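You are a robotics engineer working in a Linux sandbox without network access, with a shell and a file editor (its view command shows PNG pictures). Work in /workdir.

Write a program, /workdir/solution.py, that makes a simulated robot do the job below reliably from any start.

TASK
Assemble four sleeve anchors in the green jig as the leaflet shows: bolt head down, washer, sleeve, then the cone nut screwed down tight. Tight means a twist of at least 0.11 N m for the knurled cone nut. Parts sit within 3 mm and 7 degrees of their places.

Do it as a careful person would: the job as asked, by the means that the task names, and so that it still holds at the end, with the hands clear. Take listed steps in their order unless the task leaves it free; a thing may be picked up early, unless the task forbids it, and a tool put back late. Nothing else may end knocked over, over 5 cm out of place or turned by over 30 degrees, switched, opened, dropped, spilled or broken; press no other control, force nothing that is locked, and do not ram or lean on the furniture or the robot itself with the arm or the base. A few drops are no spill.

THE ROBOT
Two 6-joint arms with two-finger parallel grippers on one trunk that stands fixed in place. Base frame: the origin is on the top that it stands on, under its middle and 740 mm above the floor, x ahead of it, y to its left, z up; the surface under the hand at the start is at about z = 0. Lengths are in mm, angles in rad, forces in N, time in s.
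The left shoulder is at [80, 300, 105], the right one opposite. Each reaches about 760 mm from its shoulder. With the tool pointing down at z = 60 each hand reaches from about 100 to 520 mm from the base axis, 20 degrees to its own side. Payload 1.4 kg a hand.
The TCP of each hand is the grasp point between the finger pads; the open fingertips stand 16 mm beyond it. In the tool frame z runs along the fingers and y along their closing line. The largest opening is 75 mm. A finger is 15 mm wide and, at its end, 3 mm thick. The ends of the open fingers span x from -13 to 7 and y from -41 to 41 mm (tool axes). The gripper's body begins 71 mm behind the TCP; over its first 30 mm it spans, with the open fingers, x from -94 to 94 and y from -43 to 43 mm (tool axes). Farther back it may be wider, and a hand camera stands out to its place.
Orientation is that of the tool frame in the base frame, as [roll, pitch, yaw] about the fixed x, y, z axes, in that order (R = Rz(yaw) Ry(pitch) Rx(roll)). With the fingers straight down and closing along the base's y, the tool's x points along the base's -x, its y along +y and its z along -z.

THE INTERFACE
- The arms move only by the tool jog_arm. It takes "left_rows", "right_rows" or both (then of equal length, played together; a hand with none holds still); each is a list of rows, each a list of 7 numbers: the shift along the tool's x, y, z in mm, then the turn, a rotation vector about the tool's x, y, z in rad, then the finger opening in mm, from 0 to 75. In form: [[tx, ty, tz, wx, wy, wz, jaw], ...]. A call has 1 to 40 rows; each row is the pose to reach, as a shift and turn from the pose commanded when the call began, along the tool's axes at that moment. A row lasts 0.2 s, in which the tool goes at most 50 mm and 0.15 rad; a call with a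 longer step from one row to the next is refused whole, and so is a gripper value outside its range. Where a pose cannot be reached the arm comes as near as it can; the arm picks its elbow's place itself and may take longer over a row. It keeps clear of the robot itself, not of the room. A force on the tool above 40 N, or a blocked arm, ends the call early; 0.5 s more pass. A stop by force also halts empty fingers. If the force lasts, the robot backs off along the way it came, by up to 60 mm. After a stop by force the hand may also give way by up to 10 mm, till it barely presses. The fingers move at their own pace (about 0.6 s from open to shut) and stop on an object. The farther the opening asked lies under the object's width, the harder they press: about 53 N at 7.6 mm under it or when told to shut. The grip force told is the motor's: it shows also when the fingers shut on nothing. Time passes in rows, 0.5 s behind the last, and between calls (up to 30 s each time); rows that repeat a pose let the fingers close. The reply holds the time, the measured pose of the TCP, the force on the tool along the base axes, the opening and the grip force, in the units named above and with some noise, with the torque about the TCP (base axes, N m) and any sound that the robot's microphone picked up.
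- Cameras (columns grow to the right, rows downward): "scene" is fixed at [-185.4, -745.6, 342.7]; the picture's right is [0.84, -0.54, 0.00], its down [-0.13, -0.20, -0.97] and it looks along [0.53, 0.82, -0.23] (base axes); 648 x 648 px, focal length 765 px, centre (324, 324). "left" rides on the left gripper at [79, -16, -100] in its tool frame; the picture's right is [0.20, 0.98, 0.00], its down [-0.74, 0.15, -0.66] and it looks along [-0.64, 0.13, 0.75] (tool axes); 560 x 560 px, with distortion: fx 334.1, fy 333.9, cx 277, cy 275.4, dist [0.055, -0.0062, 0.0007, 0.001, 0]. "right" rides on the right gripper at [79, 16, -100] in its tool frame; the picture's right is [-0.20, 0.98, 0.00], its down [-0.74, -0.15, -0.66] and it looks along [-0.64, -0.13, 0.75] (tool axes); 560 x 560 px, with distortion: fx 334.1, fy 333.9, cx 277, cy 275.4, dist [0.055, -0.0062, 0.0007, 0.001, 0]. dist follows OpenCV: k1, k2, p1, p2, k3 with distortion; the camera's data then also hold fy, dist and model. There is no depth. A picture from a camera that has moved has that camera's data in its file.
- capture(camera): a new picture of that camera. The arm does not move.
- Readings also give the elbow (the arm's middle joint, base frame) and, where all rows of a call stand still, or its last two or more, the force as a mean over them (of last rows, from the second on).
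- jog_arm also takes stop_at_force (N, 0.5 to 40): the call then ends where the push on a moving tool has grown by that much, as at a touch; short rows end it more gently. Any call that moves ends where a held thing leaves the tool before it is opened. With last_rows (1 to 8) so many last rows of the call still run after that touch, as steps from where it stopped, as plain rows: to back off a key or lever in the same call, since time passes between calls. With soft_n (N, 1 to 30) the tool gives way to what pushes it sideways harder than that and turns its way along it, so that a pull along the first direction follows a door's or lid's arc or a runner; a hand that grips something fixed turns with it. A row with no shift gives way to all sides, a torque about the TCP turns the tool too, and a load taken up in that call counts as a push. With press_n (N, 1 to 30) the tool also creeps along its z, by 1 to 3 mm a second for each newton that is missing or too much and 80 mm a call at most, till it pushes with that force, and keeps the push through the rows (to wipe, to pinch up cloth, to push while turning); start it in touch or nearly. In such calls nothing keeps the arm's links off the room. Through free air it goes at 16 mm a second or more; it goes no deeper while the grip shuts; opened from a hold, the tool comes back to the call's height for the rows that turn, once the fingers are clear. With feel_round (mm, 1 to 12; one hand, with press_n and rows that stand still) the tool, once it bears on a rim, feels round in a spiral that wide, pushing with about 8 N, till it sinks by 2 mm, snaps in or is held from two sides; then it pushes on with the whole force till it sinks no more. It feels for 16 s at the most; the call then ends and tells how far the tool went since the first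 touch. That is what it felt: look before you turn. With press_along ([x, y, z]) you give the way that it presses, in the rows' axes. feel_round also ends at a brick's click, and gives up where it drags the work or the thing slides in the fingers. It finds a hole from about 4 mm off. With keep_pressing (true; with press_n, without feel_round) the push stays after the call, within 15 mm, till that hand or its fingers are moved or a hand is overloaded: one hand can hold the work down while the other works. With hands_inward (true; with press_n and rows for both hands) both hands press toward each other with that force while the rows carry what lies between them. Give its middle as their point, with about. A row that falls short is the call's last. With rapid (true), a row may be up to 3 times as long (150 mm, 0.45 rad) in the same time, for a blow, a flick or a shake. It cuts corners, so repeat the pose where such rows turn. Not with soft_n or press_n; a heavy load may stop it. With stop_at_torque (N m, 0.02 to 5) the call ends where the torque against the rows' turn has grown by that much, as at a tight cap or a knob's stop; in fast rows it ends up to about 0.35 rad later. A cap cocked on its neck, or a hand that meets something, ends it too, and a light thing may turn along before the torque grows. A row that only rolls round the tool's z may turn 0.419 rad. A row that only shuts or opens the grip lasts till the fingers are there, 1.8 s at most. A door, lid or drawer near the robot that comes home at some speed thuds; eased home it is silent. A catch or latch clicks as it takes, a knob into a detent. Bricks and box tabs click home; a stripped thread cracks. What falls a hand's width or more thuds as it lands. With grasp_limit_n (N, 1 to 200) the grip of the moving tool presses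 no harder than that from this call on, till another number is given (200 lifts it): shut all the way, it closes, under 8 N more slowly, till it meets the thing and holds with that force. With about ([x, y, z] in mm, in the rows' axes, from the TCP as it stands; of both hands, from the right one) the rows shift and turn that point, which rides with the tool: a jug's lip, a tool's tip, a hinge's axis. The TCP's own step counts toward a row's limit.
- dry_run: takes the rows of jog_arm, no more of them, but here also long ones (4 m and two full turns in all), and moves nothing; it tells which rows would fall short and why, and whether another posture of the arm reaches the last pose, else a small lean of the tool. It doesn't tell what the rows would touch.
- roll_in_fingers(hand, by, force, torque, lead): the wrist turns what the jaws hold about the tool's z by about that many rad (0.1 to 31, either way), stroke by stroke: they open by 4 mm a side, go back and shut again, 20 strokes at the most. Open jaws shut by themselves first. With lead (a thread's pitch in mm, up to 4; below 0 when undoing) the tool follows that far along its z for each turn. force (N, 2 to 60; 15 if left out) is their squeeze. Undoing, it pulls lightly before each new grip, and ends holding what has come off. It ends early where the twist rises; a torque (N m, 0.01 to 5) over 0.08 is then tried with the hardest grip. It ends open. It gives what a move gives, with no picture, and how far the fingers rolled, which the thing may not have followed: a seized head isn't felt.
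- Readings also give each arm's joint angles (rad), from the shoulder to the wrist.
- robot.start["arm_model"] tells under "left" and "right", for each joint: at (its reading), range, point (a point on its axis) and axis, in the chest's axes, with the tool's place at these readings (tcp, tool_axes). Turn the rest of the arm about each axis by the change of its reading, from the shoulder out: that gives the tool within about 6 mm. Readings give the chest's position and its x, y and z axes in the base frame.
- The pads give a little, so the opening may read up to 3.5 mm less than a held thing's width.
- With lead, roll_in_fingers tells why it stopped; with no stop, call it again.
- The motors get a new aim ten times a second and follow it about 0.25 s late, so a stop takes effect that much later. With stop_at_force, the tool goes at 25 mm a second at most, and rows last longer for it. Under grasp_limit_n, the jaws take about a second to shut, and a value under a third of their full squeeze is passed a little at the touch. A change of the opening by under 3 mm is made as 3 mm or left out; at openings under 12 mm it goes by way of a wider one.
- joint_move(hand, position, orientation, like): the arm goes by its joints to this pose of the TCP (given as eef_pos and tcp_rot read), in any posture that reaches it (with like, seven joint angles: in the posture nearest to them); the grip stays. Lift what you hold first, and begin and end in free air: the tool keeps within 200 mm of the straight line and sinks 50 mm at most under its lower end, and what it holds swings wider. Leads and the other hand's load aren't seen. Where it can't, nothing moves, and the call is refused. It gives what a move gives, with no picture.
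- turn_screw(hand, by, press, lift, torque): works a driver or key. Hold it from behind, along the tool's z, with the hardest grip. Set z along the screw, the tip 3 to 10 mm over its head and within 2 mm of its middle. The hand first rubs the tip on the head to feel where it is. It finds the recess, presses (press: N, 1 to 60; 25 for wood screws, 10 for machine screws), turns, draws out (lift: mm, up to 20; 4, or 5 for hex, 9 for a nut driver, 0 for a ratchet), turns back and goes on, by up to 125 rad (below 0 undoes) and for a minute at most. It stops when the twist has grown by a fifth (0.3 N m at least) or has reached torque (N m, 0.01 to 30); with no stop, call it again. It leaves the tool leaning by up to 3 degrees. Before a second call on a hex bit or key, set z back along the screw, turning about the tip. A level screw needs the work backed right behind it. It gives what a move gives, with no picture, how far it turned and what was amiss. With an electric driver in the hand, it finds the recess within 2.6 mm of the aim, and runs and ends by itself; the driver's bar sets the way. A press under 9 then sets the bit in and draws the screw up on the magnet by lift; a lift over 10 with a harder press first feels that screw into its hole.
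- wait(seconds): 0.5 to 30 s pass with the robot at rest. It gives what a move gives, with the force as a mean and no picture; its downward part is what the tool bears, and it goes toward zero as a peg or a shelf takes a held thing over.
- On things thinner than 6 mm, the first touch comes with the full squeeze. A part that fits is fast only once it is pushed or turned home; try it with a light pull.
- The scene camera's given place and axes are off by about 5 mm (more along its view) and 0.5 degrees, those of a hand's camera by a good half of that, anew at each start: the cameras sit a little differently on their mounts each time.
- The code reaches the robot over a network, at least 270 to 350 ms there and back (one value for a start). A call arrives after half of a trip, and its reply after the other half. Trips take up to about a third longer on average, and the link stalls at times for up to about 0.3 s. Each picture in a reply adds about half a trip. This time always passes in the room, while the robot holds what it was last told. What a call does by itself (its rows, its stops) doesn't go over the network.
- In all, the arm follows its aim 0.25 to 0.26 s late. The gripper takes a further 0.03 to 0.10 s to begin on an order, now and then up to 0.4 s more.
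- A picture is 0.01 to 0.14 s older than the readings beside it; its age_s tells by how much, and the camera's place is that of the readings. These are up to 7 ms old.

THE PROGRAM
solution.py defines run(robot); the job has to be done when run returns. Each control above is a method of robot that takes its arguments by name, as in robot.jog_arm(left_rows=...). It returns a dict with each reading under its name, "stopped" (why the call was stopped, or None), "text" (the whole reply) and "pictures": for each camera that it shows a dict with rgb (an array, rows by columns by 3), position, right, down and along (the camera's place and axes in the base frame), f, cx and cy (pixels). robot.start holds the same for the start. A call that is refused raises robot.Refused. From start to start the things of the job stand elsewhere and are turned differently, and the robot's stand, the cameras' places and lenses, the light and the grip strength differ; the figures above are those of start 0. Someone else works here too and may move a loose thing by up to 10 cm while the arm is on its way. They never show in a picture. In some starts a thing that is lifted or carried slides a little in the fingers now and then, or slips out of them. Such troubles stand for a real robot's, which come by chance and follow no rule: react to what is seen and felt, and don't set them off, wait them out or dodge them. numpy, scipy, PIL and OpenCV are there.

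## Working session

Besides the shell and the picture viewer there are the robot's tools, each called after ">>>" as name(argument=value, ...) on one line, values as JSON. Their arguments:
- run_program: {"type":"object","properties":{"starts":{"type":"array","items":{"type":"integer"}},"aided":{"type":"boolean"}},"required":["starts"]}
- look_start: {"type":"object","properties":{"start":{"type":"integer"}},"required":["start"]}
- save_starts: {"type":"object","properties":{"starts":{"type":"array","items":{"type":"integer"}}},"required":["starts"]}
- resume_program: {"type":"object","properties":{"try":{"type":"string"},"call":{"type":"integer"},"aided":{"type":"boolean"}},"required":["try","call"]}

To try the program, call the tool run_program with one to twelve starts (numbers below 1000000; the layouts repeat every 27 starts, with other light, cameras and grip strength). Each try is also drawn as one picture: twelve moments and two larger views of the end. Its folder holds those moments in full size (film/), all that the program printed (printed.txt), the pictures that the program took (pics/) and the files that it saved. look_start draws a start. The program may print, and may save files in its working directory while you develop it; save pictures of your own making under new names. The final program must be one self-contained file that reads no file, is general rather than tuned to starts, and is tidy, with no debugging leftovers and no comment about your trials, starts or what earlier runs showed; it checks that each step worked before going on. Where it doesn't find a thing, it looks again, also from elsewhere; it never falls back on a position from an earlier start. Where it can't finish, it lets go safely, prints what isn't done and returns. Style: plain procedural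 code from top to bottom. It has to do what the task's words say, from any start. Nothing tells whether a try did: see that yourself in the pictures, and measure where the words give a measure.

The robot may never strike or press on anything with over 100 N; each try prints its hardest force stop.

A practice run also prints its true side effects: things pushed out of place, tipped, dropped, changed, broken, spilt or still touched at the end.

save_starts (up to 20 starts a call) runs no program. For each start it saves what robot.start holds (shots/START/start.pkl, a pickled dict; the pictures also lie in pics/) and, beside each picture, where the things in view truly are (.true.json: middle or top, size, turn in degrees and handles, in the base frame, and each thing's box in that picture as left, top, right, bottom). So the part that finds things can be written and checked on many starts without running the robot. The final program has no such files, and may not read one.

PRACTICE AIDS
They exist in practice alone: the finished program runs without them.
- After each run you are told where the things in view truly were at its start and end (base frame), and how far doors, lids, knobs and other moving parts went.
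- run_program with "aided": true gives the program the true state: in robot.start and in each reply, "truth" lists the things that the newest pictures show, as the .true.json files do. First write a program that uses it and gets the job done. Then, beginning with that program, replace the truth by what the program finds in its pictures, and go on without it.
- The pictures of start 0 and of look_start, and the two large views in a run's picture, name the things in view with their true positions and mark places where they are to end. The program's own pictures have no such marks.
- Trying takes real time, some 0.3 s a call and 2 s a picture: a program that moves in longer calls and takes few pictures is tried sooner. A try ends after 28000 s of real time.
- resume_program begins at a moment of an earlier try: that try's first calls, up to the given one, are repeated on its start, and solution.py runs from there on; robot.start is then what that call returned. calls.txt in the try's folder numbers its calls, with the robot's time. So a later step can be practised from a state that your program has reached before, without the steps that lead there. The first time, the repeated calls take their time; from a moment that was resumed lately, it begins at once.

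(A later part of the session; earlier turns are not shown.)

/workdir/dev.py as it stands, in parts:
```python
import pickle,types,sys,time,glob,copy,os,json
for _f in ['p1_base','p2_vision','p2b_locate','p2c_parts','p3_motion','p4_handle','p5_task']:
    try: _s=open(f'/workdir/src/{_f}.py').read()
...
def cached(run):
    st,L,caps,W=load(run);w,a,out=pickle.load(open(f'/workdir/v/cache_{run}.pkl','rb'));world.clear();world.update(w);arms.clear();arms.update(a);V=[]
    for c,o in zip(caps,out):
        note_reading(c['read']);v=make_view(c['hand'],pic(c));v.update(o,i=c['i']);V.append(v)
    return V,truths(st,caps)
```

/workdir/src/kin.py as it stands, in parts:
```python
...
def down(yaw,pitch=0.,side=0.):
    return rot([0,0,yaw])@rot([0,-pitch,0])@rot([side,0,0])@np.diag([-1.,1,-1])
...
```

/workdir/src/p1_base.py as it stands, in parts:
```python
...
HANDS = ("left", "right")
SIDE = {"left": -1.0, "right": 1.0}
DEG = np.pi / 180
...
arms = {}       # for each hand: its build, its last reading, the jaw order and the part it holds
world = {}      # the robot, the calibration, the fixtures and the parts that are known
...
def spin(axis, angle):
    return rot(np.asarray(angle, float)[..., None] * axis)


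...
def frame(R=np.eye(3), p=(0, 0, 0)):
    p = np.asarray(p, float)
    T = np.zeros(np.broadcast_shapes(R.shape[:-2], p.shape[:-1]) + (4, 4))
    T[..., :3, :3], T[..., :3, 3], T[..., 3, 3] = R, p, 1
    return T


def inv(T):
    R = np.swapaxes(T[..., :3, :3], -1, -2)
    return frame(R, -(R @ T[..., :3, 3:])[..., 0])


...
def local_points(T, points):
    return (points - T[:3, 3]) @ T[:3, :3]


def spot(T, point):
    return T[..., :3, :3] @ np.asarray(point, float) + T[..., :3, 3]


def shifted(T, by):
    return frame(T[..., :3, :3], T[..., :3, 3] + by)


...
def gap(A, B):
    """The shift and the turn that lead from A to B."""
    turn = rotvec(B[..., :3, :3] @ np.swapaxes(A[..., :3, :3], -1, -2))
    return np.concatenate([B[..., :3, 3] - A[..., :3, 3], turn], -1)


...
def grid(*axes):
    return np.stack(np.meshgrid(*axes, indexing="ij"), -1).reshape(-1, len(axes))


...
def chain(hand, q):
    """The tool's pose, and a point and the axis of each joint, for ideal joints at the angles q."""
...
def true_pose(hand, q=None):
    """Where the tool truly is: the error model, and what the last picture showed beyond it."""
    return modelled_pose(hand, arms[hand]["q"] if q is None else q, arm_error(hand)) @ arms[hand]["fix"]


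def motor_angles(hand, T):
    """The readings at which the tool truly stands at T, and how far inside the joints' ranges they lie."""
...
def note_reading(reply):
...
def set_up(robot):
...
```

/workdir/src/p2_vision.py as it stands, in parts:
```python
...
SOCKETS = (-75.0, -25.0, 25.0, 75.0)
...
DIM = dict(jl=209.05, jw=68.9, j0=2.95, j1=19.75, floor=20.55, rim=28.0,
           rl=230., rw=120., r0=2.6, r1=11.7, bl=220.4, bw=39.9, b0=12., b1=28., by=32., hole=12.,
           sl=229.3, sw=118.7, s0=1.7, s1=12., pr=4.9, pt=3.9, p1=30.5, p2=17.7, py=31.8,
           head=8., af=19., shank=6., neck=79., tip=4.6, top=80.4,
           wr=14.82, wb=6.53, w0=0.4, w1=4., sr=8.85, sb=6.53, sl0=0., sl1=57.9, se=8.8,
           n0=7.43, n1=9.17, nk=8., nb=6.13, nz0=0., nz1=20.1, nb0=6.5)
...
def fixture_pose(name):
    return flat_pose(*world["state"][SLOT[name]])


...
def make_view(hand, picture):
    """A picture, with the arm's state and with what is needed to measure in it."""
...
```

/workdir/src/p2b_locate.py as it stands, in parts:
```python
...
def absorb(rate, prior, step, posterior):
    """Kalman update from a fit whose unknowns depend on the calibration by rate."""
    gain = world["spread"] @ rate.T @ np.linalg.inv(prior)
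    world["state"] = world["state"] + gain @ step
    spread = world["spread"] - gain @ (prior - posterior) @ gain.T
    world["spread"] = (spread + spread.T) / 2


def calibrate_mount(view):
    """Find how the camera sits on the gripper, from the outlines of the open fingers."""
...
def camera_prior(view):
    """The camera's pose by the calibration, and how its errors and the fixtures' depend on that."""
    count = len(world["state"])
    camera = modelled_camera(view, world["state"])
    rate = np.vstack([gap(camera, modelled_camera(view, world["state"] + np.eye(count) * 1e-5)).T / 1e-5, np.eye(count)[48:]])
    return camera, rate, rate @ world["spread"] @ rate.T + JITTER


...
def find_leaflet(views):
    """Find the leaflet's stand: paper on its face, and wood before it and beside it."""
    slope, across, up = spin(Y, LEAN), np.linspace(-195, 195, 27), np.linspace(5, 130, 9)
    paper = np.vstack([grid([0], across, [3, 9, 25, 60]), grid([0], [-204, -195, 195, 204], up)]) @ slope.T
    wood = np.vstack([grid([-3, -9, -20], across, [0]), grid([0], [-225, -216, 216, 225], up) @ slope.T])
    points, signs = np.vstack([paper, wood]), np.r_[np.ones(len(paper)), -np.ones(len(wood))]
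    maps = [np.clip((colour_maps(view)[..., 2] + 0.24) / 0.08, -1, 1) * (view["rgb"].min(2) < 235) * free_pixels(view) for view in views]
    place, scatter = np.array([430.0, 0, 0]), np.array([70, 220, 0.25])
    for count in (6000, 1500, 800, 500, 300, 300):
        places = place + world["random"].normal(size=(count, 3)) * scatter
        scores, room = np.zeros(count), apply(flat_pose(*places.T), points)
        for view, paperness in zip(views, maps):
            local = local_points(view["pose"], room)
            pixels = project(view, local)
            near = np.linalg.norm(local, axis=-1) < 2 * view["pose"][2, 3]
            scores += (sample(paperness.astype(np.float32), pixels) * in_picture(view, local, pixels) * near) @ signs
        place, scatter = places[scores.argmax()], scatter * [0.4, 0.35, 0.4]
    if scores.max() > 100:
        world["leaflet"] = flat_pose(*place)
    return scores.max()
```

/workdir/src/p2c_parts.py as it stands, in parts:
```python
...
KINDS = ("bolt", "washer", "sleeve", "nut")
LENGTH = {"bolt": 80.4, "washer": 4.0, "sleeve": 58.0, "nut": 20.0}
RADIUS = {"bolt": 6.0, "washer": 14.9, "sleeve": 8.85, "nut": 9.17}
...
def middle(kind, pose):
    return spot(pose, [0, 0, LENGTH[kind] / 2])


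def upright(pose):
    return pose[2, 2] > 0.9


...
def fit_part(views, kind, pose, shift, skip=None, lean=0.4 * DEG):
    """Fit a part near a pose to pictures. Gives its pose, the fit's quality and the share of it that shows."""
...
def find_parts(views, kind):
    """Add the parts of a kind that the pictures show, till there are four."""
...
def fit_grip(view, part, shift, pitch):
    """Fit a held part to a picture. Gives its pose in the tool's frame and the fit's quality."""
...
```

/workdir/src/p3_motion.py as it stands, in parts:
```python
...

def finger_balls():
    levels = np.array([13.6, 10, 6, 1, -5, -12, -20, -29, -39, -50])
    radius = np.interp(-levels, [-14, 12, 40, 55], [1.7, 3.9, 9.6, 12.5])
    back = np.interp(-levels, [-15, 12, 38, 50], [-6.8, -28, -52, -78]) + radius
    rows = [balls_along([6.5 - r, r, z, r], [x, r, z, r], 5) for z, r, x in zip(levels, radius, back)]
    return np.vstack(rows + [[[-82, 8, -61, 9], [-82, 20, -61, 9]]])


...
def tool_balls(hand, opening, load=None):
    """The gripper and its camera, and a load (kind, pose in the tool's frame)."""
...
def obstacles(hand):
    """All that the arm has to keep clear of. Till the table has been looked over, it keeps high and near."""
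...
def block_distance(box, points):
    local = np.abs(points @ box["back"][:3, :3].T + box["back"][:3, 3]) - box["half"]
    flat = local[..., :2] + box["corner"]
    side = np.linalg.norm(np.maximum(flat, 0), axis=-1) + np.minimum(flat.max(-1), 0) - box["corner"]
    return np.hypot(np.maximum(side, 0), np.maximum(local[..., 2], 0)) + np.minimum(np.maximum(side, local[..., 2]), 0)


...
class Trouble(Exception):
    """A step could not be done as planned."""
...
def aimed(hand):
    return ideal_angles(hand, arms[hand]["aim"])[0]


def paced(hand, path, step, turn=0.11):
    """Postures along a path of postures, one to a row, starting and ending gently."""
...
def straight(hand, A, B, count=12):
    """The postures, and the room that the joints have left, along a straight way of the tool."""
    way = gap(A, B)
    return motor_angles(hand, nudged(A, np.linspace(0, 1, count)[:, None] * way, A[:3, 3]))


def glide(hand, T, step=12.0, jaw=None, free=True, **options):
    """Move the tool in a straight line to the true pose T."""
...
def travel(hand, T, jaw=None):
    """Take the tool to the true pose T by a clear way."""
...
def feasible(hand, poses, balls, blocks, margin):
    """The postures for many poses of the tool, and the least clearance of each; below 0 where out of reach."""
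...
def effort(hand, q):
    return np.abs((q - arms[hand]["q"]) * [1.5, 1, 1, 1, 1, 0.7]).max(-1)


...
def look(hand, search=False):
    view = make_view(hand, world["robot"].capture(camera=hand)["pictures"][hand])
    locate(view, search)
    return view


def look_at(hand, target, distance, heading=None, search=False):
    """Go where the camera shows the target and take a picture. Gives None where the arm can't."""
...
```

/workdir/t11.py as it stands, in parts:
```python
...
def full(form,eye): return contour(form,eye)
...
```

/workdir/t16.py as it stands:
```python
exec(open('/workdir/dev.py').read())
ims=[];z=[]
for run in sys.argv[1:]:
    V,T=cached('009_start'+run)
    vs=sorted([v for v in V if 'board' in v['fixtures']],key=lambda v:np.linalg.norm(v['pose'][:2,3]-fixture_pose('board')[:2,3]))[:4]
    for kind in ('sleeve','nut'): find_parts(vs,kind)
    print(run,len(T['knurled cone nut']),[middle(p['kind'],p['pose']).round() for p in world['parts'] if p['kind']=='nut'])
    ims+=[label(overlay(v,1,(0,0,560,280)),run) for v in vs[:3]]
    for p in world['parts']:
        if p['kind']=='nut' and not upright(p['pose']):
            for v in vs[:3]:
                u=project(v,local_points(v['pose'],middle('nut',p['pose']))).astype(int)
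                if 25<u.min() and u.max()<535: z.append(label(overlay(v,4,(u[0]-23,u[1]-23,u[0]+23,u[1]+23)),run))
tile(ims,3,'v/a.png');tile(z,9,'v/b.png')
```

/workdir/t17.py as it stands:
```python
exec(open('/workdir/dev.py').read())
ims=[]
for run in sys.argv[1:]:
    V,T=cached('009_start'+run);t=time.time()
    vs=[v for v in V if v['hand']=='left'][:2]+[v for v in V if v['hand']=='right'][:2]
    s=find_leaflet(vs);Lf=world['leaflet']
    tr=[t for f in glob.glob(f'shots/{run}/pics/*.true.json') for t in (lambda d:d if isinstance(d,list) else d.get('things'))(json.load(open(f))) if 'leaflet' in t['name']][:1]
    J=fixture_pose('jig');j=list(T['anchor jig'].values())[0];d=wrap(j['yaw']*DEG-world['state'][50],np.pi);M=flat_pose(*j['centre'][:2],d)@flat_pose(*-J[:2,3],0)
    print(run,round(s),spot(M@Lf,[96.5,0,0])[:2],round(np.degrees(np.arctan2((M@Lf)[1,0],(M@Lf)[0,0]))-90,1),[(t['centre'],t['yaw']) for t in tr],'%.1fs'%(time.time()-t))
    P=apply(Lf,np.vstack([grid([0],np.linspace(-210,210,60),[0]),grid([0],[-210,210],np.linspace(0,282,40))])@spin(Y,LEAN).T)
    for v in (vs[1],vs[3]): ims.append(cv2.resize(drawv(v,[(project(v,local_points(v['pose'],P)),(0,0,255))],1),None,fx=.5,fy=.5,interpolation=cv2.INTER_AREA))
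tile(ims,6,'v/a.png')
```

View /workdir/v/a.png

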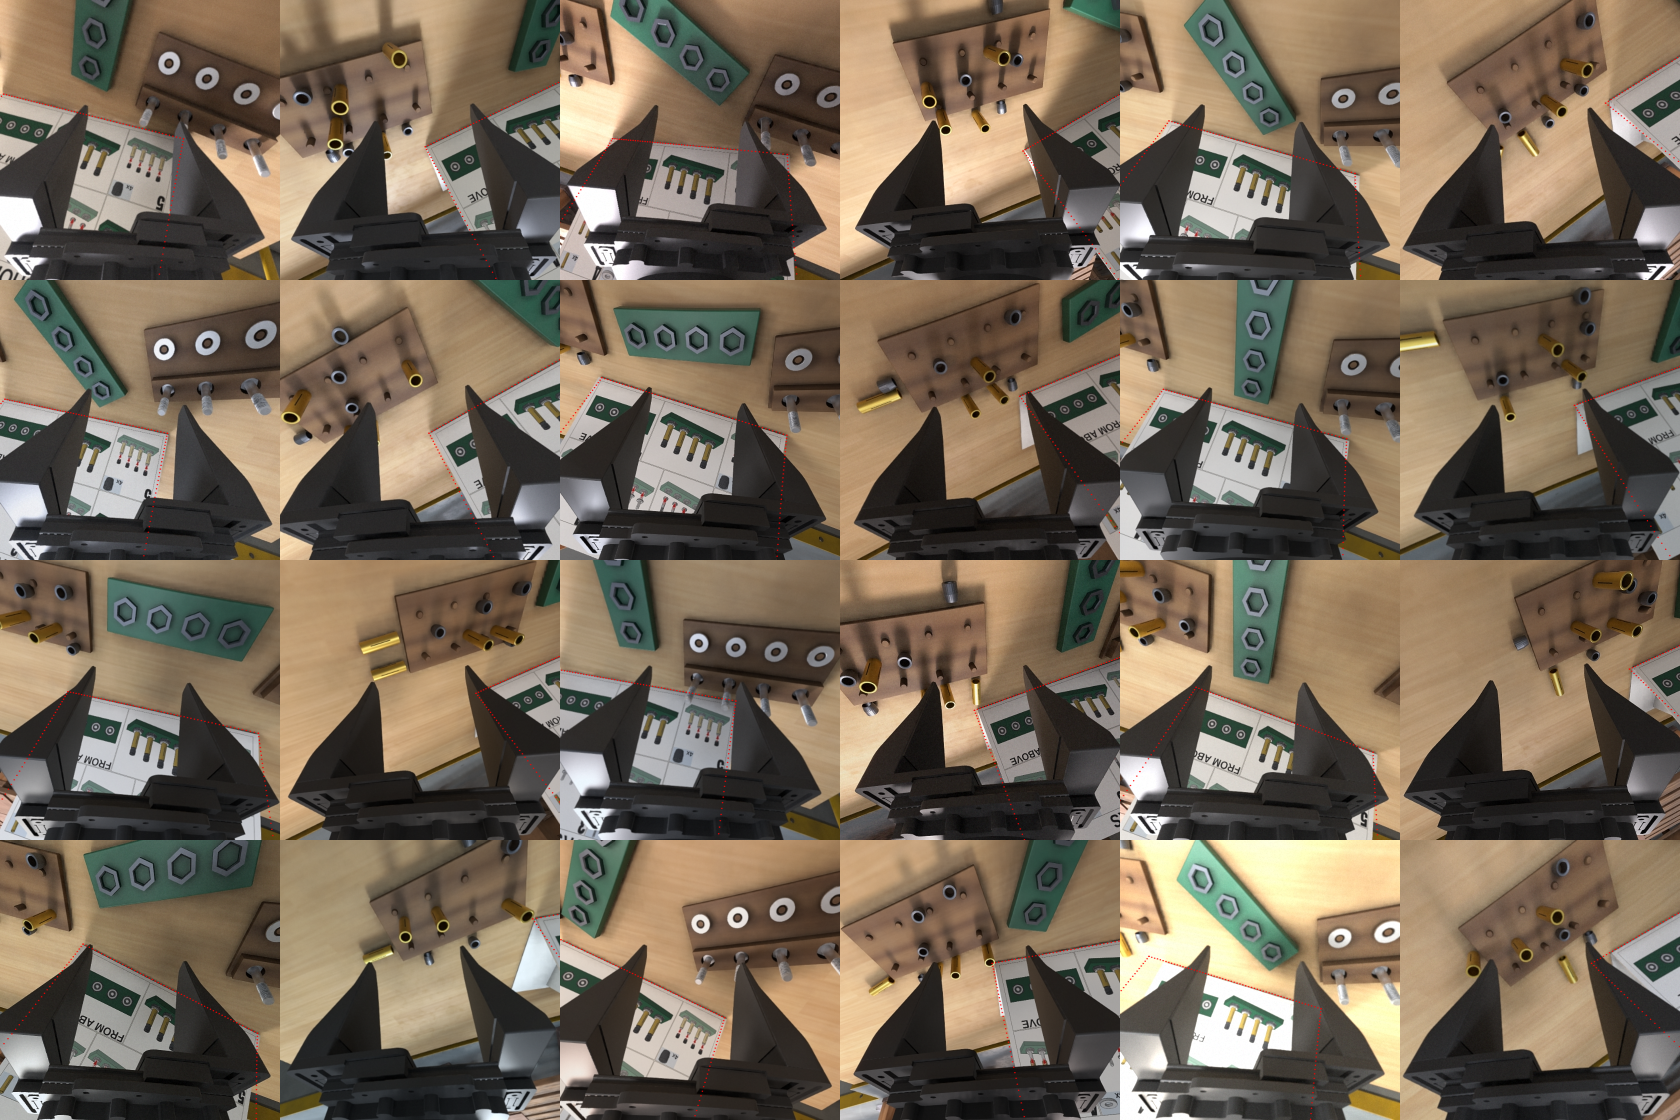

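```bash
cd /workdir
python - <<'EOF'
s=open('/workdir/src/p2b_locate.py').read()
s=s.replace('''    world["state"] = world["state"] + gain @ step
''','''    before = {name: fixture_pose(name) for name in world["found"]}
    world["state"] = world["state"] + gain @ step
    for part in world["parts"]:
        if part["pose"] is not None:
            nearest = min(before, key=lambda name: np.linalg.norm(before[name][:2, 3] - part["pose"][:2, 3]))
            nearest = nearest if part["socket"] is None else "jig"
            part["pose"] = fixture_pose(nearest) @ inv(before[nearest]) @ part["pose"]
''')
s=s.replace('''    """Kalman update from a fit whose unknowns depend on the calibration by rate."""''','''    """Kalman update from a fit whose unknowns depend on the calibration by rate. Parts follow their fixtures."""''')
s=s.replace("for count in (6000, 1500, 800, 500, 300, 300):","for count in (6000, 2500, 1500, 800, 500, 300, 300):").replace("scatter * [0.4, 0.35, 0.4]","scatter * [0.48, 0.42, 0.52]")
s=s.replace('''        place, scatter = places[scores.argmax()]''','''        place, scatter = places[scores.argmax()]''').replace("        places = place + world[\"random\"].normal(size=(count, 3)) * scatter\n","        places = place + np.vstack([np.zeros(3), world[\"random\"].normal(size=(count - 1, 3))]) * scatter\n")
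open('/workdir/src/p2b_locate.py','w').write(s)
s=open('/workdir/src/p3_motion.py').read()
s=s.replace('''    return np.vstack(rows + [[[-82, 8, -61, 9], [-82, 20, -61, 9]]])''','''    balls = np.vstack(rows + [[[-82, 8, -61, 9], [-82, 20, -61, 9]]])
    balls[balls[:, 2] > 0, 3] -= 1.5
    return balls''')
s=s.replace('''def finger_balls():
''','''def finger_balls():
    """The tips are made a little thin: their place is known best, so they may come nearer to things."""
''')
open('/workdir/src/p3_motion.py','w').write(s)
EOF
cat > src/p4_plan.py <<'EOF'

# ---------------------------------------------------------------- choosing grips and poses

BITE = {"bolt": 66.0, "washer": 2.0, "sleeve": 45.0, "nut": 13.0}        # where on its axis a part is held
SEAT = {"bolt": 20.55, "washer": 28.55, "sleeve": 32.55, "nut": 90.5}    # the height of its lower end in the jig
BOLT_TIP = SEAT["bolt"] + LENGTH["bolt"]
ENTRY = {"bolt": DIM["rim"], "washer": BOLT_TIP, "sleeve": BOLT_TIP, "nut": BOLT_TIP}
LET_GO = {"bolt": SEAT["bolt"] + 1, "washer": SEAT["washer"] + 14, "sleeve": SEAT["sleeve"] + 1.5, "nut": BOLT_TIP - 2}
HOVER = 20.0
LIFT = 38.0
NEED = 3.2


def grip_for(kind, pitch, depth):
    """A part's pose in the tool's frame. With a pitch above 0 an upright part has the camera's side down."""
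    return frame(spin(Y, np.pi + pitch), [0, 0, depth]) @ frame(p=[0, 0, -BITE[kind]])


def jaw_for(kind, play=12.0):
    return 2 * RADIUS[kind] + play


def raised(T, by):
    return shifted(T, np.multiply.outer(by, Z))


def socket_pose(socket, height):
    return fixture_pose("jig") @ frame(p=[SOCKETS[socket], 0, height])


def turns_about(pose, grip):
    """The angles by which a grip can be turned about a part's axis: any if it stands, else those that keep the jaws level."""
    if abs(pose[2, 2]) > 0.7:
        return np.arange(0, 360, 10) * DEG
    angles = np.arange(0, 360, 1) * DEG
    tools = pose @ frame(spin(Z, angles)) @ inv(grip)
    return angles[tools[:, 2, 2].argmin()] + np.array([0, -8, 8]) * DEG


def rate_poses(hand, poses, stages, blocks):
    """How fit each pose of the tool is, or -9. Each stage is a height above the pose, an opening and a load."""
    clear, room = np.full(len(poses), 25.0), np.full(len(poses), 1.0)
    for rise, _, _ in stages:
        room = np.minimum(room, motor_angles(hand, raised(poses, rise))[1])
    for rise, opening, load in stages:
        open_yet = (room > 0.035) & (clear > NEED)
        if open_yet.any():
            more = feasible(hand, raised(poses[open_yet], rise), tool_balls(hand, opening, load), blocks, 0.0)[1]
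            clear[open_yet] = np.minimum(clear[open_yet], more)
    return np.where((room > 0.035) & (clear > NEED), np.minimum(clear, 12) / 8 + np.minimum(room, 0.16) * 3, -9.0)


def blocks_but(hand, part):
    """The obstacles without a part, and without the other arm, which makes way."""
    return [box for box in obstacles(hand) if box["owner"] is not part and box["owner"] not in HANDS]


def take_poses(hand, part, pose, grip, blocks):
    """The tool's poses for taking a part at a pose with a grip: angles about the part's axis, poses, ratings and openings."""
    kind, angles = part["kind"], turns_about(pose, grip)
    poses, load = pose @ frame(spin(Z, angles)) @ inv(grip), (part["kind"], grip)
    rating, jaws = np.full(len(poses), -9.0), np.zeros(len(poses))
    for play, malus in ((12.0, 0.0), (7.0, 0.35)):
        jaw = jaw_for(kind, play)
        stages = [(0, jaw, None), (12, jaw, None), (25, jaw, None), (LIFT, jaw, load)]
        more = rate_poses(hand, poses, stages, blocks) - malus
        rating, jaws = np.maximum(rating, more), np.where(more > rating, jaw, jaws)
        if rating.max() > 1.4:
            break
    return angles, poses, rating - 0.05 * np.abs(poses[:, 2, 1]) / DEG, jaws


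def put_poses(hand, part, goal, grip, blocks):
    """The tool's poses for setting a part down at the goal."""
    angles = turns_about(goal, grip)
    poses, jaw = goal @ frame(spin(Z, angles)) @ inv(grip), jaw_for(part["kind"], 10)
    stages = [(0, jaw, None), (15, jaw, None), (HOVER, jaw, (part["kind"], grip)), (LIFT, jaw, None)]
    return angles, poses, rate_poses(hand, poses, stages, blocks) - 0.05 * np.abs(poses[:, 2, 1]) / DEG


def seat_poses(hand, part, socket, grip, blocks):
    """The tool's poses at which it lets a part go in the jig. Those that show the camera much of the jig rate higher."""
    kind, goal = part["kind"], socket_pose(socket, LET_GO[part["kind"]])
    angles = np.arange(0, 360, 60 if kind == "bolt" else 10) * DEG
    poses, jaw, top = goal @ frame(spin(Z, angles)) @ inv(grip), jaw_for(kind, 9), ENTRY[kind] - LET_GO[kind]
    stages = [(rise, jaw, None) for rise in np.linspace(0, max(top, 25), 4)] + [(top + HOVER, jaw, (kind, grip))]
    if kind == "washer":
        stages.append((top + HOVER + 5, jaw, None))
    others = [box for box in blocks if not (isinstance(box["owner"], dict) and box["owner"]["socket"] == socket)]
    rating = rate_poses(hand, poses, stages, others)
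    own = [box for box in blocks if not any(box is other for other in others)]
    if own and rating.max() > 0:
        rating[feasible(hand, poses, tool_balls(hand, jaw + 4), own, 0.0)[1] < 2] = -9
    along = (inv(poses) @ fixture_pose("jig"))[:, :3, :]
    return angles, poses, rating + 0.25 * np.abs(along[:, 1, 0]) + 0.15 * np.clip(along[:, 0, 3] / 50, -1, 1)


def grips_for(kind, pose):
    """The grips that may take a part at a pose, each with a malus, the likeliest first."""
    if abs(pose[2, 2]) < 0.7:
        pitches = [50, 56, 44, 62, 38, 70, -50, -60, -40, -70]
    else:
        pitches = [0, 8, -8, 16, -16, 24, -24, 32, 40, 48]
    pitches = np.array(pitches if pose[2, 2] > -0.7 else [180 - pitch for pitch in (45, 55, 35, -45, -55)], float)
    depths = (10.0, 12.5) if kind == "washer" else (7.0, 10.5, 12.0)
    grips = [(grip_for(kind, pitch * DEG, depth), 0.012 * abs(pitch - pitches[0]) + 0.06 * (depth - depths[0]))
             for pitch in pitches for depth in depths]
    return sorted(grips, key=lambda pair: pair[1])


def plan_seating(part, pose, socket, hands=HANDS):
    """The best hand, grip and pose for taking a part from a pose straight into a socket, or None."""
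    best, kind = None, part["kind"]
    for hand in hands:
        blocks = blocks_but(hand, part)
        for grip, malus in grips_for(kind, pose):
            if best is not None and best["rating"] > 2.0 - malus or kind == "nut" and grip[2, 2] > -0.999:
                continue
            angles, poses, rating, jaws = take_poses(hand, part, pose, grip, blocks)
            for k in np.argsort(-rating)[:12 if kind == "bolt" else 1]:
                if rating[k] > 0 and (best is None or rating[k] - malus > best["rating"]):
                    held = grip @ frame(spin(Z, -angles[k]))
                    both = min(rating[k], seat_poses(hand, part, socket, held, blocks)[2].max()) - malus
                    if both > -1 and (best is None or both > best["rating"]):
                        best = dict(hand=hand, grip=held, jaw=jaws[k], rating=both)
    return best


def free_spots(part):
    """Places on the table where a part can be stood for a while, nearest to the jig first."""
    points = np.c_[grid(np.arange(130, 381, 15.0), np.arange(-330, 331, 15.0)), np.full(17 * 45, 10.0)]
    room = np.min([block_distance(box, points) for box in blocks_but("left", part) if box["owner"] != "table"], 0)
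    points, room = points[room > 24], room[room > 24]
    order = np.argsort(np.linalg.norm(points - fixture_pose("jig")[:3, 3], axis=1) - 2.5 * np.minimum(room, 60))
    return [frame(p=point * [1, 1, 0]) for point in points[order]]


def plan_relay(part, socket):
    """A hand, a grip and a place to stand a part from where it can be seated, or at least one that is nearer to that."""
    takes = []
    for hand in HANDS:
        blocks = blocks_but(hand, part)
        for grip, malus in grips_for(part["kind"], part["pose"]):
            angles, _, rating, jaws = take_poses(hand, part, part["pose"], grip, blocks)
            k = rating.argmax()
            if rating[k] > 0:
                takes.append((rating[k] - malus, malus, hand, grip @ frame(spin(Z, -angles[k])), jaws[k], blocks))
    takes.sort(key=lambda take: -take[0])
    best, tried = None, 0
    for goal in free_spots(part):
        plans = []
        for rating, malus, hand, grip, jaw, blocks in takes:
            if not plans or rating > max(plan["rating"] for plan in plans):
                both = min(rating, put_poses(hand, part, goal, grip, blocks)[2].max() - malus)
                if both > -1:
                    plans.append(dict(hand=hand, grip=grip, jaw=jaw, goal=goal, rating=both))
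        if plans:
            plan, onward = max(plans, key=lambda plan: plan["rating"]), plan_seating(part, goal, socket)
            plan["rating"] = plan["rating"] - 3 if onward is None else min(plan["rating"], onward["rating"])
            best = plan if best is None or plan["rating"] > best["rating"] else best
            tried += 1
            if best["rating"] > 1.3 - 0.08 * tried:
                break
    return best
EOF
cat > t18.py <<'EOF'
exec(open('/workdir/dev.py').read().replace("'p4_handle'","'p4_plan'"))
def pitch(g): return round(np.degrees(np.arctan2(-g[0,2],-g[2,2])))
for run in sys.argv[1:]:
    V,T=cached('009_start'+run);find_leaflet(V[:12]);world['ceiling']=0
    for kind in KINDS:
        fx='rack' if kind in('bolt','washer') else 'board'
        find_parts(sorted([v for v in V if fx in v['fixtures']],key=lambda v:np.linalg.norm(v['pose'][:2,3]-fixture_pose(fx)[:2,3]))[:5],kind)
    for kind in KINDS:
        out=[];t=time.time()
        for s in range(4):
            ps=[p for p in world['parts'] if p['kind']==kind and p['socket'] is None]
            if not ps: out.append('missing');continue
            ps.sort(key=lambda p:np.linalg.norm(p['pose'][:3,3]-fixture_pose('jig')[:3,3]));p=ps[0];o='' if upright(p['pose']) else 'L'
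            for k in range(3):
                pl=plan_seating(p,p['pose'],s)
                if pl: o+='%s%d(%.1f)'%(pl['hand'][0],pitch(pl['grip']),pl['rating']);break
                pl=plan_relay(p,s)
                if not pl: o+='STUCK';break
                o+='%s%d(%.1f)%s>'%(pl['hand'][0],pitch(pl['grip']),pl['rating'],tuple(int(x) for x in pl['goal'][:2,3]));p['pose']=pl['goal']
            p.update(socket=s,pose=socket_pose(s,SEAT[kind]));out.append(o)
        print(run,kind,' '.join(out),'%.0fs'%(time.time()-t),flush=True)
EOF
sed -i "s/'p4_handle'/'p4_plan'/" dev.py
export OMP_NUM_THREADS=1; (timeout 500 python t18.py 0 1 4 > /tmp/a.txt 2>&1 &  timeout 500 python t18.py 5 8 15 > /tmp/b.txt 2>&1; wait); cat /tmp/a.txt /tmp/b.txt
```

```text
0 bolt l0(2.0) l0(2.0) l0(2.0) l0(2.0) 0s
0 washer l0(1.5) l0(1.6) l0(1.6) l0(1.6) 2s
0 sleeve r16(1.8) r16(1.8) r16(1.8) r16(1.8) 1s
0 nut r8(1.2)(175, 0)>l0(1.6) r0(1.6)(175, 0)>l0(1.6) r16(0.0)(175, 0)>l0(1.6) LSTUCK 12s
1 bolt l0(2.0) l0(2.0) l0(2.0) l0(2.0) 0s
1 washer l0(1.6) l0(1.5) l0(1.5) l0(1.6) 2s
1 sleeve l-8(1.9) r24(1.7) r32(1.6) r40(1.5) 1s
1 nut l0(1.6) Lr-40(-0.5)(310, 105)>l0(1.6) LSTUCK r16(1.2)(130, 165)>l0(1.6) 13s
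4 bolt l0(2.0) l0(2.0) l0(2.0) l0(2.0) 0s
4 washer l0(1.6) l0(1.6) l0(1.6) l0(1.6) 2s
4 sleeve l0(2.0) l24(1.7) LSTUCK Lr70(0.4) 1s
4 nut l0(1.6) l0(1.7) r0(1.5)(310, 90)>l0(1.6) r-8(1.4)(310, 90)>l0(1.6) 3s
5 bolt l0(2.0) l0(2.0) l0(2.0) l0(2.0) 0s
5 washer l0(1.5) l0(1.5) l0(1.5) l0(1.6) 2s
5 sleeve r-8(1.9) r16(1.8) r16(1.7) r32(1.6) 1s
5 nut r16(0.4)(325, -15)>l0(1.6) r0(1.5) r0(1.6)(325, -15)>l0(1.6) LSTUCK 19s
8 bolt l0(2.0) l0(2.0) l0(2.0) l0(2.0) 0s
8 washer l0(1.6) l0(1.5) l0(1.5) l0(1.5) 2s
8 sleeve l0(2.0) l0(1.9) Ll-50(-0.5) missing 0s
8 nut l0(1.5) l0(1.5) l0(1.5) l0(1.5) 1s
15 bolt l0(2.0) l0(2.0) l0(2.0) l0(2.0) 0s
15 washer l0(1.6) l0(1.6) l0(1.6) l0(1.6) 2s
15 sleeve r8(1.9) r8(1.9) r8(1.9) Lr-50(-0.5) 1s
15 nut r0(1.6) r0(1.6) r0(1.6) LSTUCK 7s
```

```bash
cd /workdir && cat > src/p5_handle.py <<'EOF'

# ---------------------------------------------------------------- handling

GRIP_FORCE = 25.0


def set_jaw(hand, jaw, rows=1):
    return play(hand, [aimed(hand)] * rows, jaw, free=False, grasp_limit_n=GRIP_FORCE)


def miss_at(hand, T, point):
    """How far a point that rides with the tool is from where the pose T would have it."""
    return spot(true_pose(hand), point) - spot(T, point)


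def settle(hand, T, point, within, rise=10.0):
    """Come down to the pose T, anew if need be, till a point that rides with the tool is within so many mm."""
    for attempt in range(4):
        here = true_pose(hand, aimed(hand))
        over = raised(T, max(min(here[2, 3] - T[2, 3], 25), rise))
        path = np.vstack([straight(hand, here, over, 4)[0], straight(hand, over, T, 8)[0]])
        play(hand, paced(hand, path, 7.0))
        miss = miss_at(hand, T, point)
        say("settle", attempt, miss)
        if np.hypot(*miss[:2]) < within * (1 + 0.25 * attempt) and abs(miss[2]) < 1.6:
            break
    return miss


def make_way(hand):
    """Have the other arm stand clear."""
    other = HANDS[hand == "left"]
    if not arms[other].get("parked"):
        for T in park_poses(other):
            try:
                travel(other, T, 75 if arms[other]["held"] is None else None)
            except Trouble:
                continue
            arms[other]["parked"] = True
            break
    arms[hand]["parked"] = False


def park_poses(hand):
    side = -SIDE[hand]
    return [chain(hand, np.array([SIDE[hand] * side * swing, -0.35, 1.25, 1.45, np.pi / 2, 0]))[0] for swing in (0.75, 0.5, 1.0)]


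def take(hand, part, grip, jaw):
    """Look at a part from just above, pick it up and see how it lies in the fingers."""
    kind, arm = part["kind"], arms[hand]
    make_way(hand)
    travel(hand, raised(part["pose"] @ inv(grip), LIFT), jaw + 14)
    view = look(hand)
    pose, good, shown = fit_part([view], kind, part["pose"], 2.0, part)
    say("take", hand, kind, view["fixtures"], "fit", gap(part["pose"], pose)[:3], round(good, 2), round(shown, 2))
    if good < 0.45:
        raise Trouble("the %s is not where it was" % kind)
    T = shifted(part["pose"], middle(kind, pose) - middle(kind, part["pose"])) @ inv(grip) if upright(pose) else pose @ inv(grip)
    part["pose"], arm["jaw"] = pose, jaw
    settle(hand, T, [0, 0, 8], 1.3)
    grip = inv(true_pose(hand)) @ pose
    reply = set_jaw(hand, 0)
    say("shut", arm["opening"], reply[hand + "_gripper_force"], miss_at(hand, T, [0, 0, 8]))
    if not -4 < arm["opening"] - 2 * RADIUS[kind] < 1.5:
        raise Trouble("the fingers missed the %s" % kind)
    bite = spot(grip, [0, 0, BITE[kind]])
    part.update(pose=None, grip=shifted(grip, [0, -bite[1], 0]))
    arm["held"] = part
    glide(hand, raised(T, LIFT), 8.0, free=False)
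    check_grip(hand, look(hand), 1.0, 3 * DEG)


def check_grip(hand, view, shift, pitch):
    part = arms[hand]["held"]
    grip, good = fit_grip(view, part, shift, pitch)
    change = gap(part["grip"], grip)
    say("grip", change[:3], change[3:] / DEG, round(good, 2), "open", arms[hand]["opening"])
    if good < 0.4:
        raise Trouble("the %s does not show in the fingers" % part["kind"])
    part["grip"] = grip


def stack_of(socket):
    return {part["kind"]: part for part in world["parts"] if part["socket"] == socket}


def seat(hand, socket):
    part = arms[hand]["held"]
    kind = part["kind"]
    angles, poses, rating = seat_poses(hand, part, socket, part["grip"], blocks_but(hand, part))
    angle = angles[(rating - 0.1 * effort(hand, motor_angles(hand, poses)[0])).argmax()]
    if rating.max() < 0:
        raise Trouble("the socket is out of reach")

    def tool_at(height, aim):
        return shifted(socket_pose(socket, height), aim) @ frame(spin(Z, angle)) @ inv(part["grip"])

    aim = np.zeros(3)
    travel(hand, tool_at(ENTRY[kind] + HOVER, aim))
    view = look(hand)
    check_grip(hand, view, 0.5, 1.5 * DEG)
    if kind != "bolt":
        bolt = stack_of(socket)["bolt"]
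        pose, good, shown = fit_part([view], "bolt", bolt["pose"], 0.4, bolt, 0.7 * DEG)
        say("bolt under", spot(pose, [0, 0, 80]) - socket_pose(socket, BOLT_TIP)[:3, 3], round(good, 2), round(shown, 2))
    say("seat", hand, kind, socket, view["fixtures"], np.sqrt(np.diag(view["doubt"]))[:3], arms[hand]["fix"][:3, 3])
    end = part["grip"][:3, 3]
    settle(hand, tool_at(ENTRY[kind] + 3.5, aim), end, 0.8)
    view = look(hand)
    say("hover", miss_at(hand, tool_at(ENTRY[kind] + 3.5, aim), end), arms[hand]["force"])
    for height in {"bolt": [LET_GO[kind]], "nut": [BOLT_TIP - 3]}.get(kind, [ENTRY[kind] - 9, LET_GO[kind]]):
        reply = glide(hand, tool_at(height, aim), 4.0 if height > ENTRY[kind] - 12 else 10.0, free=False)
        say("down", height, miss_at(hand, tool_at(height, aim), end), arms[hand]["force"], reply["stopped"])
        look(hand)
    if kind == "nut":
        for _ in range(3):
            reply = note_reading(world["robot"].roll_in_fingers(hand=hand, by=31, force=15, torque=0.16, lead=1.75))
            say(reply["text"])
            arms[hand].update(aim=arms[hand]["read"], jaw=arms[hand]["opening"])
            say("rolled", local_points(socket_pose(socket, 0), spot(true_pose(hand), end)))
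            look(hand)
            if "twist" in reply["text"] or "tight" in reply["text"]:
                break
    set_jaw(hand, jaw_for(kind, 9))
    part.update(pose=socket_pose(socket, SEAT[kind]) @ frame(spin(Z, angle)), socket=socket)
    arms[hand]["held"] = None
    here = true_pose(hand)
    glide(hand, raised(here, max(BOLT_TIP + 12 + (kind == "nut") * 14 + 16 - here[2, 3], 20)), 14.0)
    view = look(hand)
    pose, good, shown = fit_part([view], kind, part["pose"], 1.0, part, 2 * DEG)
    say("seated", kind, gap(part["pose"], pose) / [1, 1, 1, DEG, DEG, DEG], round(good, 2), round(shown, 2))


def put_down(hand, goal):
    part = arms[hand]["held"]
    kind = part["kind"]
    angles, poses, rating = put_poses(hand, part, goal, part["grip"], blocks_but(hand, part))
    angle = angles[(rating - 0.1 * effort(hand, motor_angles(hand, poses)[0])).argmax()]
    goal = goal @ frame(spin(Z, angle))
    make_way(hand)
    travel(hand, raised(goal @ inv(part["grip"]), HOVER + 10))
    check_grip(hand, look(hand), 0.5, 1.5 * DEG)
    T = goal @ inv(part["grip"])
    glide(hand, raised(T, -0.7), 5.0, free=False)
    say("put", miss_at(hand, T, part["grip"][:3, 3]), arms[hand]["force"])
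    part["pose"] = shifted(goal, miss_at(hand, T, part["grip"][:3, 3]) * [1, 1, 0])
    set_jaw(hand, jaw_for(kind, 10))
    arms[hand]["held"] = None
    glide(hand, raised(T, LIFT + 5), 10.0)
    pose, good, shown = fit_part([look(hand)], kind, part["pose"], 1.5, part)
    say("stood", gap(part["pose"], pose)[:3], round(good, 2), round(shown, 2))
    part["pose"] = pose


def survey():
    views = []
    for hand in HANDS:
        calibrate_mount(make_view(hand, world["robot"].start["pictures"][hand]))
    for hand, name, ys in (("left", "rack", (350, 470, 230)), ("left", "jig", (130, 20, 230)), ("right", "board", (-170, -60, -280))):
        for y in ys:
            if name not in world["found"]:
                views.append(look_at(hand, [240, y, 0], 330, 0.0, True))
        for heading in (-0.9, 0.9, 0.0):
            views.append(look_at(hand, fixture_pose(name)[:3, 3], 310, heading, True))
        if name == "jig":
            make_way("right")
    views.append(look_at("right", fixture_pose("jig")[:3, 3], 310, 0.6, True))
    views = [view for view in views if view is not None]
    say("leaflet", find_leaflet(views), world["leaflet"][:2, 3], world["state"][48:])
    for kind in KINDS:
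        name = "rack" if kind in ("bolt", "washer") else "board"
        find_parts([view for view in views if name in view["fixtures"]], kind)
        say(kind, [middle(kind, part["pose"]).round() for part in world["parts"] if part["kind"] == kind])
    world["ceiling"] = 0.0
EOF
cat > src/e6.py <<'EOF'

def run(robot):
    set_up(robot)
    survey()
    for kind in KINDS:
        for socket in (1, 2):
            parts = [p for p in world["parts"] if p["kind"] == kind and p["socket"] is None and upright(p["pose"])]
            part = min(parts, key=lambda p: np.linalg.norm(p["pose"][:3, 3] - fixture_pose("jig")[:3, 3]))
            plan = plan_seating(part, part["pose"], socket)
            if plan is None:
                plan = plan_relay(part, socket)
                take(plan["hand"], part, plan["grip"], plan["jaw"])
                put_down(plan["hand"], plan["goal"])
                plan = plan_seating(part, part["pose"], socket)
            take(plan["hand"], part, plan["grip"], plan["jaw"])
            seat(plan["hand"], socket)
EOF
cat > src/zdev.py <<'EOF'


# ---- development logging (not part of the final program)
import pickle, copy, time, traceback
_LOG = []
_run = run
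def say(*a):
    with open('say.txt', 'a') as f: print('[%d %.0fs]' % (len(_LOG), _LOG[-1]['t']) if _LOG else '', *a, file=f)
def _snap(): return copy.deepcopy(({a: b for a, b in world.items() if a not in ('robot', 'views', 'dbg')}, arms))
class _Robot:
    def __init__(s, robot): s.robot = robot; s.start = robot.start; s.Refused = robot.Refused; s.t = 0
    def __getattr__(s, name):
        def call(**k):
            snap = _snap() if name == 'capture' else None
            r = getattr(s.robot, name)(**k); s.t = r.get('t', s.t)
            e = {a: b for a, b in r.items() if a != 'pictures'}
            e['pictures'] = {c: {a: b for a, b in p.items() if a != 'rgb'} for c, p in r.get('pictures', {}).items()}
            _LOG.append(dict(name=name, args=k, reply=e, snap=snap, t=s.t, cpu=time.process_time()))
            if r.get('stopped'): say('STOPPED', r['stopped'])
            if name == 'jog_arm' and ('sound' in r['text'] or 'thud' in r['text'] or 'hear' in r['text']): say('SOUND', r['text'][-200:])
            return r
        return call
def run(robot):
    np.set_printoptions(precision=2, suppress=True, linewidth=200)
    try: _run(_Robot(robot))
    except Exception:
        say(traceback.format_exc()); print(traceback.format_exc()[-160:])
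    finally:
        st = dict(robot.start); st['pictures'] = {c: {a: b for a, b in p.items() if a != 'rgb'} for c, p in st.get('pictures', {}).items()}
        pickle.dump((st, _LOG, _snap()), open('log.pkl', 'wb'))
        print('cpu', round(time.process_time()), 'calls', len(_LOG))
EOF
cat > mk.sh <<'EOF'
cd /workdir; cat src/p1_base.py src/p2_vision.py src/p2b_locate.py src/p2c_parts.py src/p3_motion.py src/p4_plan.py src/p5_handle.py "$@" src/zdev.py > solution.py; python -m py_compile solution.py
EOF
sed -i "s/'p5_task'/'p5_handle','p6_task'/" dev.py
sh mk.sh src/e6.py; python - <<'EOF'
exec(open('/workdir/dev.py').read())
V,T=cached('009_start0')
for h in HANDS:
    for P in park_poses(h): print(h,P[:3,3],P[:3,2],motor_angles(h,P)[1])
print(arms['left']['range'])
EOF
```

```text
left [224.1  452.88 352.18] [ 0.52  0.48 -0.7 ] 0.07758413922865381
left [256.8  407.56 352.18] [ 0.62  0.34 -0.7 ] 0.07774631072967653
left [181.2  488.71 352.18] [ 0.38  0.6  -0.7 ] 0.07745624458938183
right [ 224.07 -452.66  352.22] [ 0.52 -0.48 -0.7 ] 0.06723163431010581
right [ 256.77 -407.34  352.22] [ 0.62 -0.34 -0.7 ] 0.06830523997418836
right [ 181.18 -488.48  352.22] [ 0.38 -0.6  -0.7 ] 0.06602940370908694
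[[-2.58  3.02]
 [-1.54  2.06]
 [ 0.03  3.05]
 [-1.54  1.54]
 [ 0.03  3.11]
 [-2.06  2.06]]
```

>>> run_program(starts=[4,5,15], aided=true)

```text
start 4: the program ran to its end; ended at 185 s after 77 calls; force stops 0; side effects: none; picture: runs/010_start4/film.png
truly, at the start (base frame, mm): anchor jig middle [257.0, 157.0, 14.0], turned 41.0 degrees; hex bolt middle [269.0, 490.0, 52.0], turned -73.0 degrees; broad washer middle [208.0, 470.0, 23.0], turned -73.0 degrees; anchor sleeve middle [297.0, -140.0, 41.0], turned -16.0 degrees; hex bolt middle [286.0, 435.0, 52.0], turned -73.0 degrees; broad washer middle [225.0, 416.0, 23.0], turned -73.0 degrees; anchor sleeve middle [358.0, -205.0, 9.0], turned 90.0 degrees; hex bolt middle [303.0, 381.0, 52.0], turned -73.0 degrees; broad washer middle [242.0, 362.0, 23.0], turned -73.0 degrees; anchor sleeve middle [266.0, -87.0, 41.0], turned 107.0 degrees; hex bolt middle [320.0, 326.0, 52.0], turned -73.0 degrees; broad washer middle [259.0, 307.0, 23.0], turned -73.0 degrees; anchor sleeve middle [346.0, -271.0, 9.0], turned -136.0 degrees; knurled cone nut middle [228.0, -44.0, 22.0], turned -90.0 degrees; knurled cone nut middle [339.0, -153.0, 10.0], turned 150.0 degrees; knurled cone nut middle [315.0, -79.0, 22.0], turned -139.0 degrees
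truly, at the end (base frame, mm): anchor jig middle [257.0, 157.0, 14.0], turned 41.0 degrees; hex bolt middle [276.0, 173.0, 60.0], turned -80.0 degrees; broad washer middle [238.0, 141.0, 30.0], turned 80.0 degrees; anchor sleeve middle [297.0, -140.0, 41.0], turned -16.0 degrees; hex bolt middle [238.0, 141.0, 60.0], turned -141.0 degrees; broad washer middle [225.0, 416.0, 23.0], turned -73.0 degrees; anchor sleeve middle [358.0, -205.0, 9.0], turned 90.0 degrees; hex bolt middle [300.0, 350.0, 34.0], turned 3.0 degrees; broad washer middle [242.0, 362.0, 23.0], turned -73.0 degrees; anchor sleeve middle [266.0, -87.0, 41.0], turned 107.0 degrees; hex bolt middle [338.0, 261.0, 14.0], turned 107.0 degrees; broad washer middle [259.0, 307.0, 23.0], turned -73.0 degrees; anchor sleeve middle [346.0, -271.0, 9.0], turned -136.0 degrees; knurled cone nut middle [339.0, -153.0, 10.0], turned 150.0 degrees; knurled cone nut middle [315.0, -79.0, 22.0], turned -139.0 degrees; knurled cone nut middle [274.0, -210.0, 22.0], turned -79.0 degrees
ne 1603, in run
    part = min(parts, key=lambda p: np.linalg.norm(p["pose"][:3, 3] - fixture_pose("jig")[:3, 3]))
ValueError: min() iterable argument is empty

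cpu 63 calls 77

start 5: the program ran to its end; ended at 124 s after 42 calls; force stops 0; side effects: none; picture: runs/010_start5/film.png
truly, at the start (base frame, mm): anchor jig middle [265.0, 60.0, 14.0], turned 38.0 degrees; hex bolt middle [245.0, 390.0, 52.0], turned -73.0 degrees; broad washer middle [184.0, 372.0, 23.0], turned -73.0 degrees; anchor sleeve middle [265.0, -150.0, 41.0], turned 77.0 degrees; hex bolt middle [262.0, 335.0, 52.0], turned -73.0 degrees; broad washer middle [200.0, 317.0, 23.0], turned -73.0 degrees; anchor sleeve middle [335.0, -256.0, 29.0], turned 162.0 degrees; hex bolt middle [278.0, 281.0, 52.0], turned -73.0 degrees; broad washer middle [217.0, 262.0, 23.0], turned -73.0 degrees; anchor sleeve middle [316.0, -291.0, 41.0], turned 113.0 degrees; hex bolt middle [294.0, 226.0, 52.0], turned -73.0 degrees; broad washer middle [233.0, 208.0, 23.0], turned -73.0 degrees; anchor sleeve middle [230.0, -301.0, 41.0], turned 42.0 degrees; knurled cone nut middle [227.0, -238.0, 22.0], turned 15.0 degrees; knurled cone nut middle [190.0, -207.0, 10.0], turned -65.0 degrees; knurled cone nut middle [290.0, -361.0, 9.0], turned -4.0 degrees
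truly, at the end (base frame, mm): anchor jig middle [265.0, 60.0, 14.0], turned 38.0 degrees; hex bolt middle [245.0, 390.0, 52.0], turned -73.0 degrees; broad washer middle [184.0, 372.0, 23.0], turned -73.0 degrees; anchor sleeve middle [265.0, -150.0, 41.0], turned 77.0 degrees; hex bolt middle [245.0, 45.0, 60.0], turned -140.0 degrees; broad washer middle [200.0, 317.0, 23.0], turned -73.0 degrees; anchor sleeve middle [335.0, -256.0, 29.0], turned 162.0 degrees; hex bolt middle [278.0, 281.0, 52.0], turned -73.0 degrees; broad washer middle [217.0, 262.0, 23.0], turned -73.0 degrees; anchor sleeve middle [316.0, -291.0, 41.0], turned 113.0 degrees; hex bolt middle [310.0, 182.0, 22.0], turned 161.0 degrees; broad washer middle [233.0, 208.0, 23.0], turned -73.0 degrees; anchor sleeve middle [230.0, -301.0, 41.0], turned 42.0 degrees; knurled cone nut middle [227.0, -238.0, 22.0], turned 15.0 degrees; knurled cone nut middle [274.0, -254.0, 22.0], turned 34.0 degrees; knurled cone nut middle [190.0, -207.0, 10.0], turned -65.0 degrees
ne 1603, in run
    part = min(parts, key=lambda p: np.linalg.norm(p["pose"][:3, 3] - fixture_pose("jig")[:3, 3]))
ValueError: min() iterable argument is empty

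cpu 63 calls 42

start 15: the program ran to its end; ended at 130 s after 44 calls; force stops 0; side effects: none; picture: runs/010_start15/film.png
truly, at the start (base frame, mm): anchor jig middle [230.0, -12.0, 14.0], turned 150.0 degrees; hex bolt middle [253.0, 360.0, 52.0], turned -68.0 degrees; broad washer middle [193.0, 336.0, 23.0], turned -68.0 degrees; anchor sleeve middle [329.0, -143.0, 29.0], turned 162.0 degrees; hex bolt middle [274.0, 307.0, 52.0], turned -68.0 degrees; broad washer middle [214.0, 283.0, 23.0], turned -68.0 degrees; anchor sleeve middle [326.0, -380.0, 9.0], turned 12.0 degrees; hex bolt middle [294.0, 254.0, 52.0], turned -68.0 degrees; broad washer middle [235.0, 230.0, 23.0], turned -68.0 degrees; anchor sleeve middle [332.0, -248.0, 29.0], turned -149.0 degrees; hex bolt middle [315.0, 201.0, 52.0], turned -68.0 degrees; broad washer middle [256.0, 177.0, 23.0], turned -68.0 degrees; anchor sleeve middle [330.0, -208.0, 29.0], turned 138.0 degrees; knurled cone nut middle [213.0, -158.0, 22.0], turned -73.0 degrees; knurled cone nut middle [278.0, -244.0, 22.0], turned 102.0 degrees; knurled cone nut middle [224.0, -216.0, 22.0], turned -57.0 degrees
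truly, at the end (base frame, mm): anchor jig middle [230.0, -12.0, 14.0], turned 149.0 degrees; hex bolt middle [209.0, 1.0, 60.0], turned 147.0 degrees; broad washer middle [193.0, 336.0, 23.0], turned -68.0 degrees; anchor sleeve middle [329.0, -143.0, 29.0], turned 162.0 degrees; broad washer middle [214.0, 283.0, 23.0], turned -68.0 degrees; anchor sleeve middle [326.0, -380.0, 9.0], turned 12.0 degrees; hex bolt middle [294.0, 254.0, 52.0], turned -69.0 degrees; anchor sleeve middle [332.0, -248.0, 29.0], turned -149.0 degrees; hex bolt middle [325.0, 180.0, 46.0], turned -72.0 degrees; anchor sleeve middle [330.0, -208.0, 29.0], turned 138.0 degrees; knurled cone nut middle [213.0, -158.0, 22.0], turned -73.0 degrees; knurled cone nut middle [278.0, -244.0, 22.0], turned 102.0 degrees; knurled cone nut middle [224.0, -216.0, 22.0], turned -57.0 degrees; knurled cone nut middle [346.0, -293.0, 9.0], turned -93.0 degrees; sleeve board middle [260.0, -230.0, 15.0], turned -90.0 degrees; hex bolt board middle [254.0, 269.0, 14.0], turned -68.0 degrees
ne 1603, in run
    part = min(parts, key=lambda p: np.linalg.norm(p["pose"][:3, 3] - fixture_pose("jig")[:3, 3]))
ValueError: min() iterable argument is empty

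cpu 58 calls 44
```

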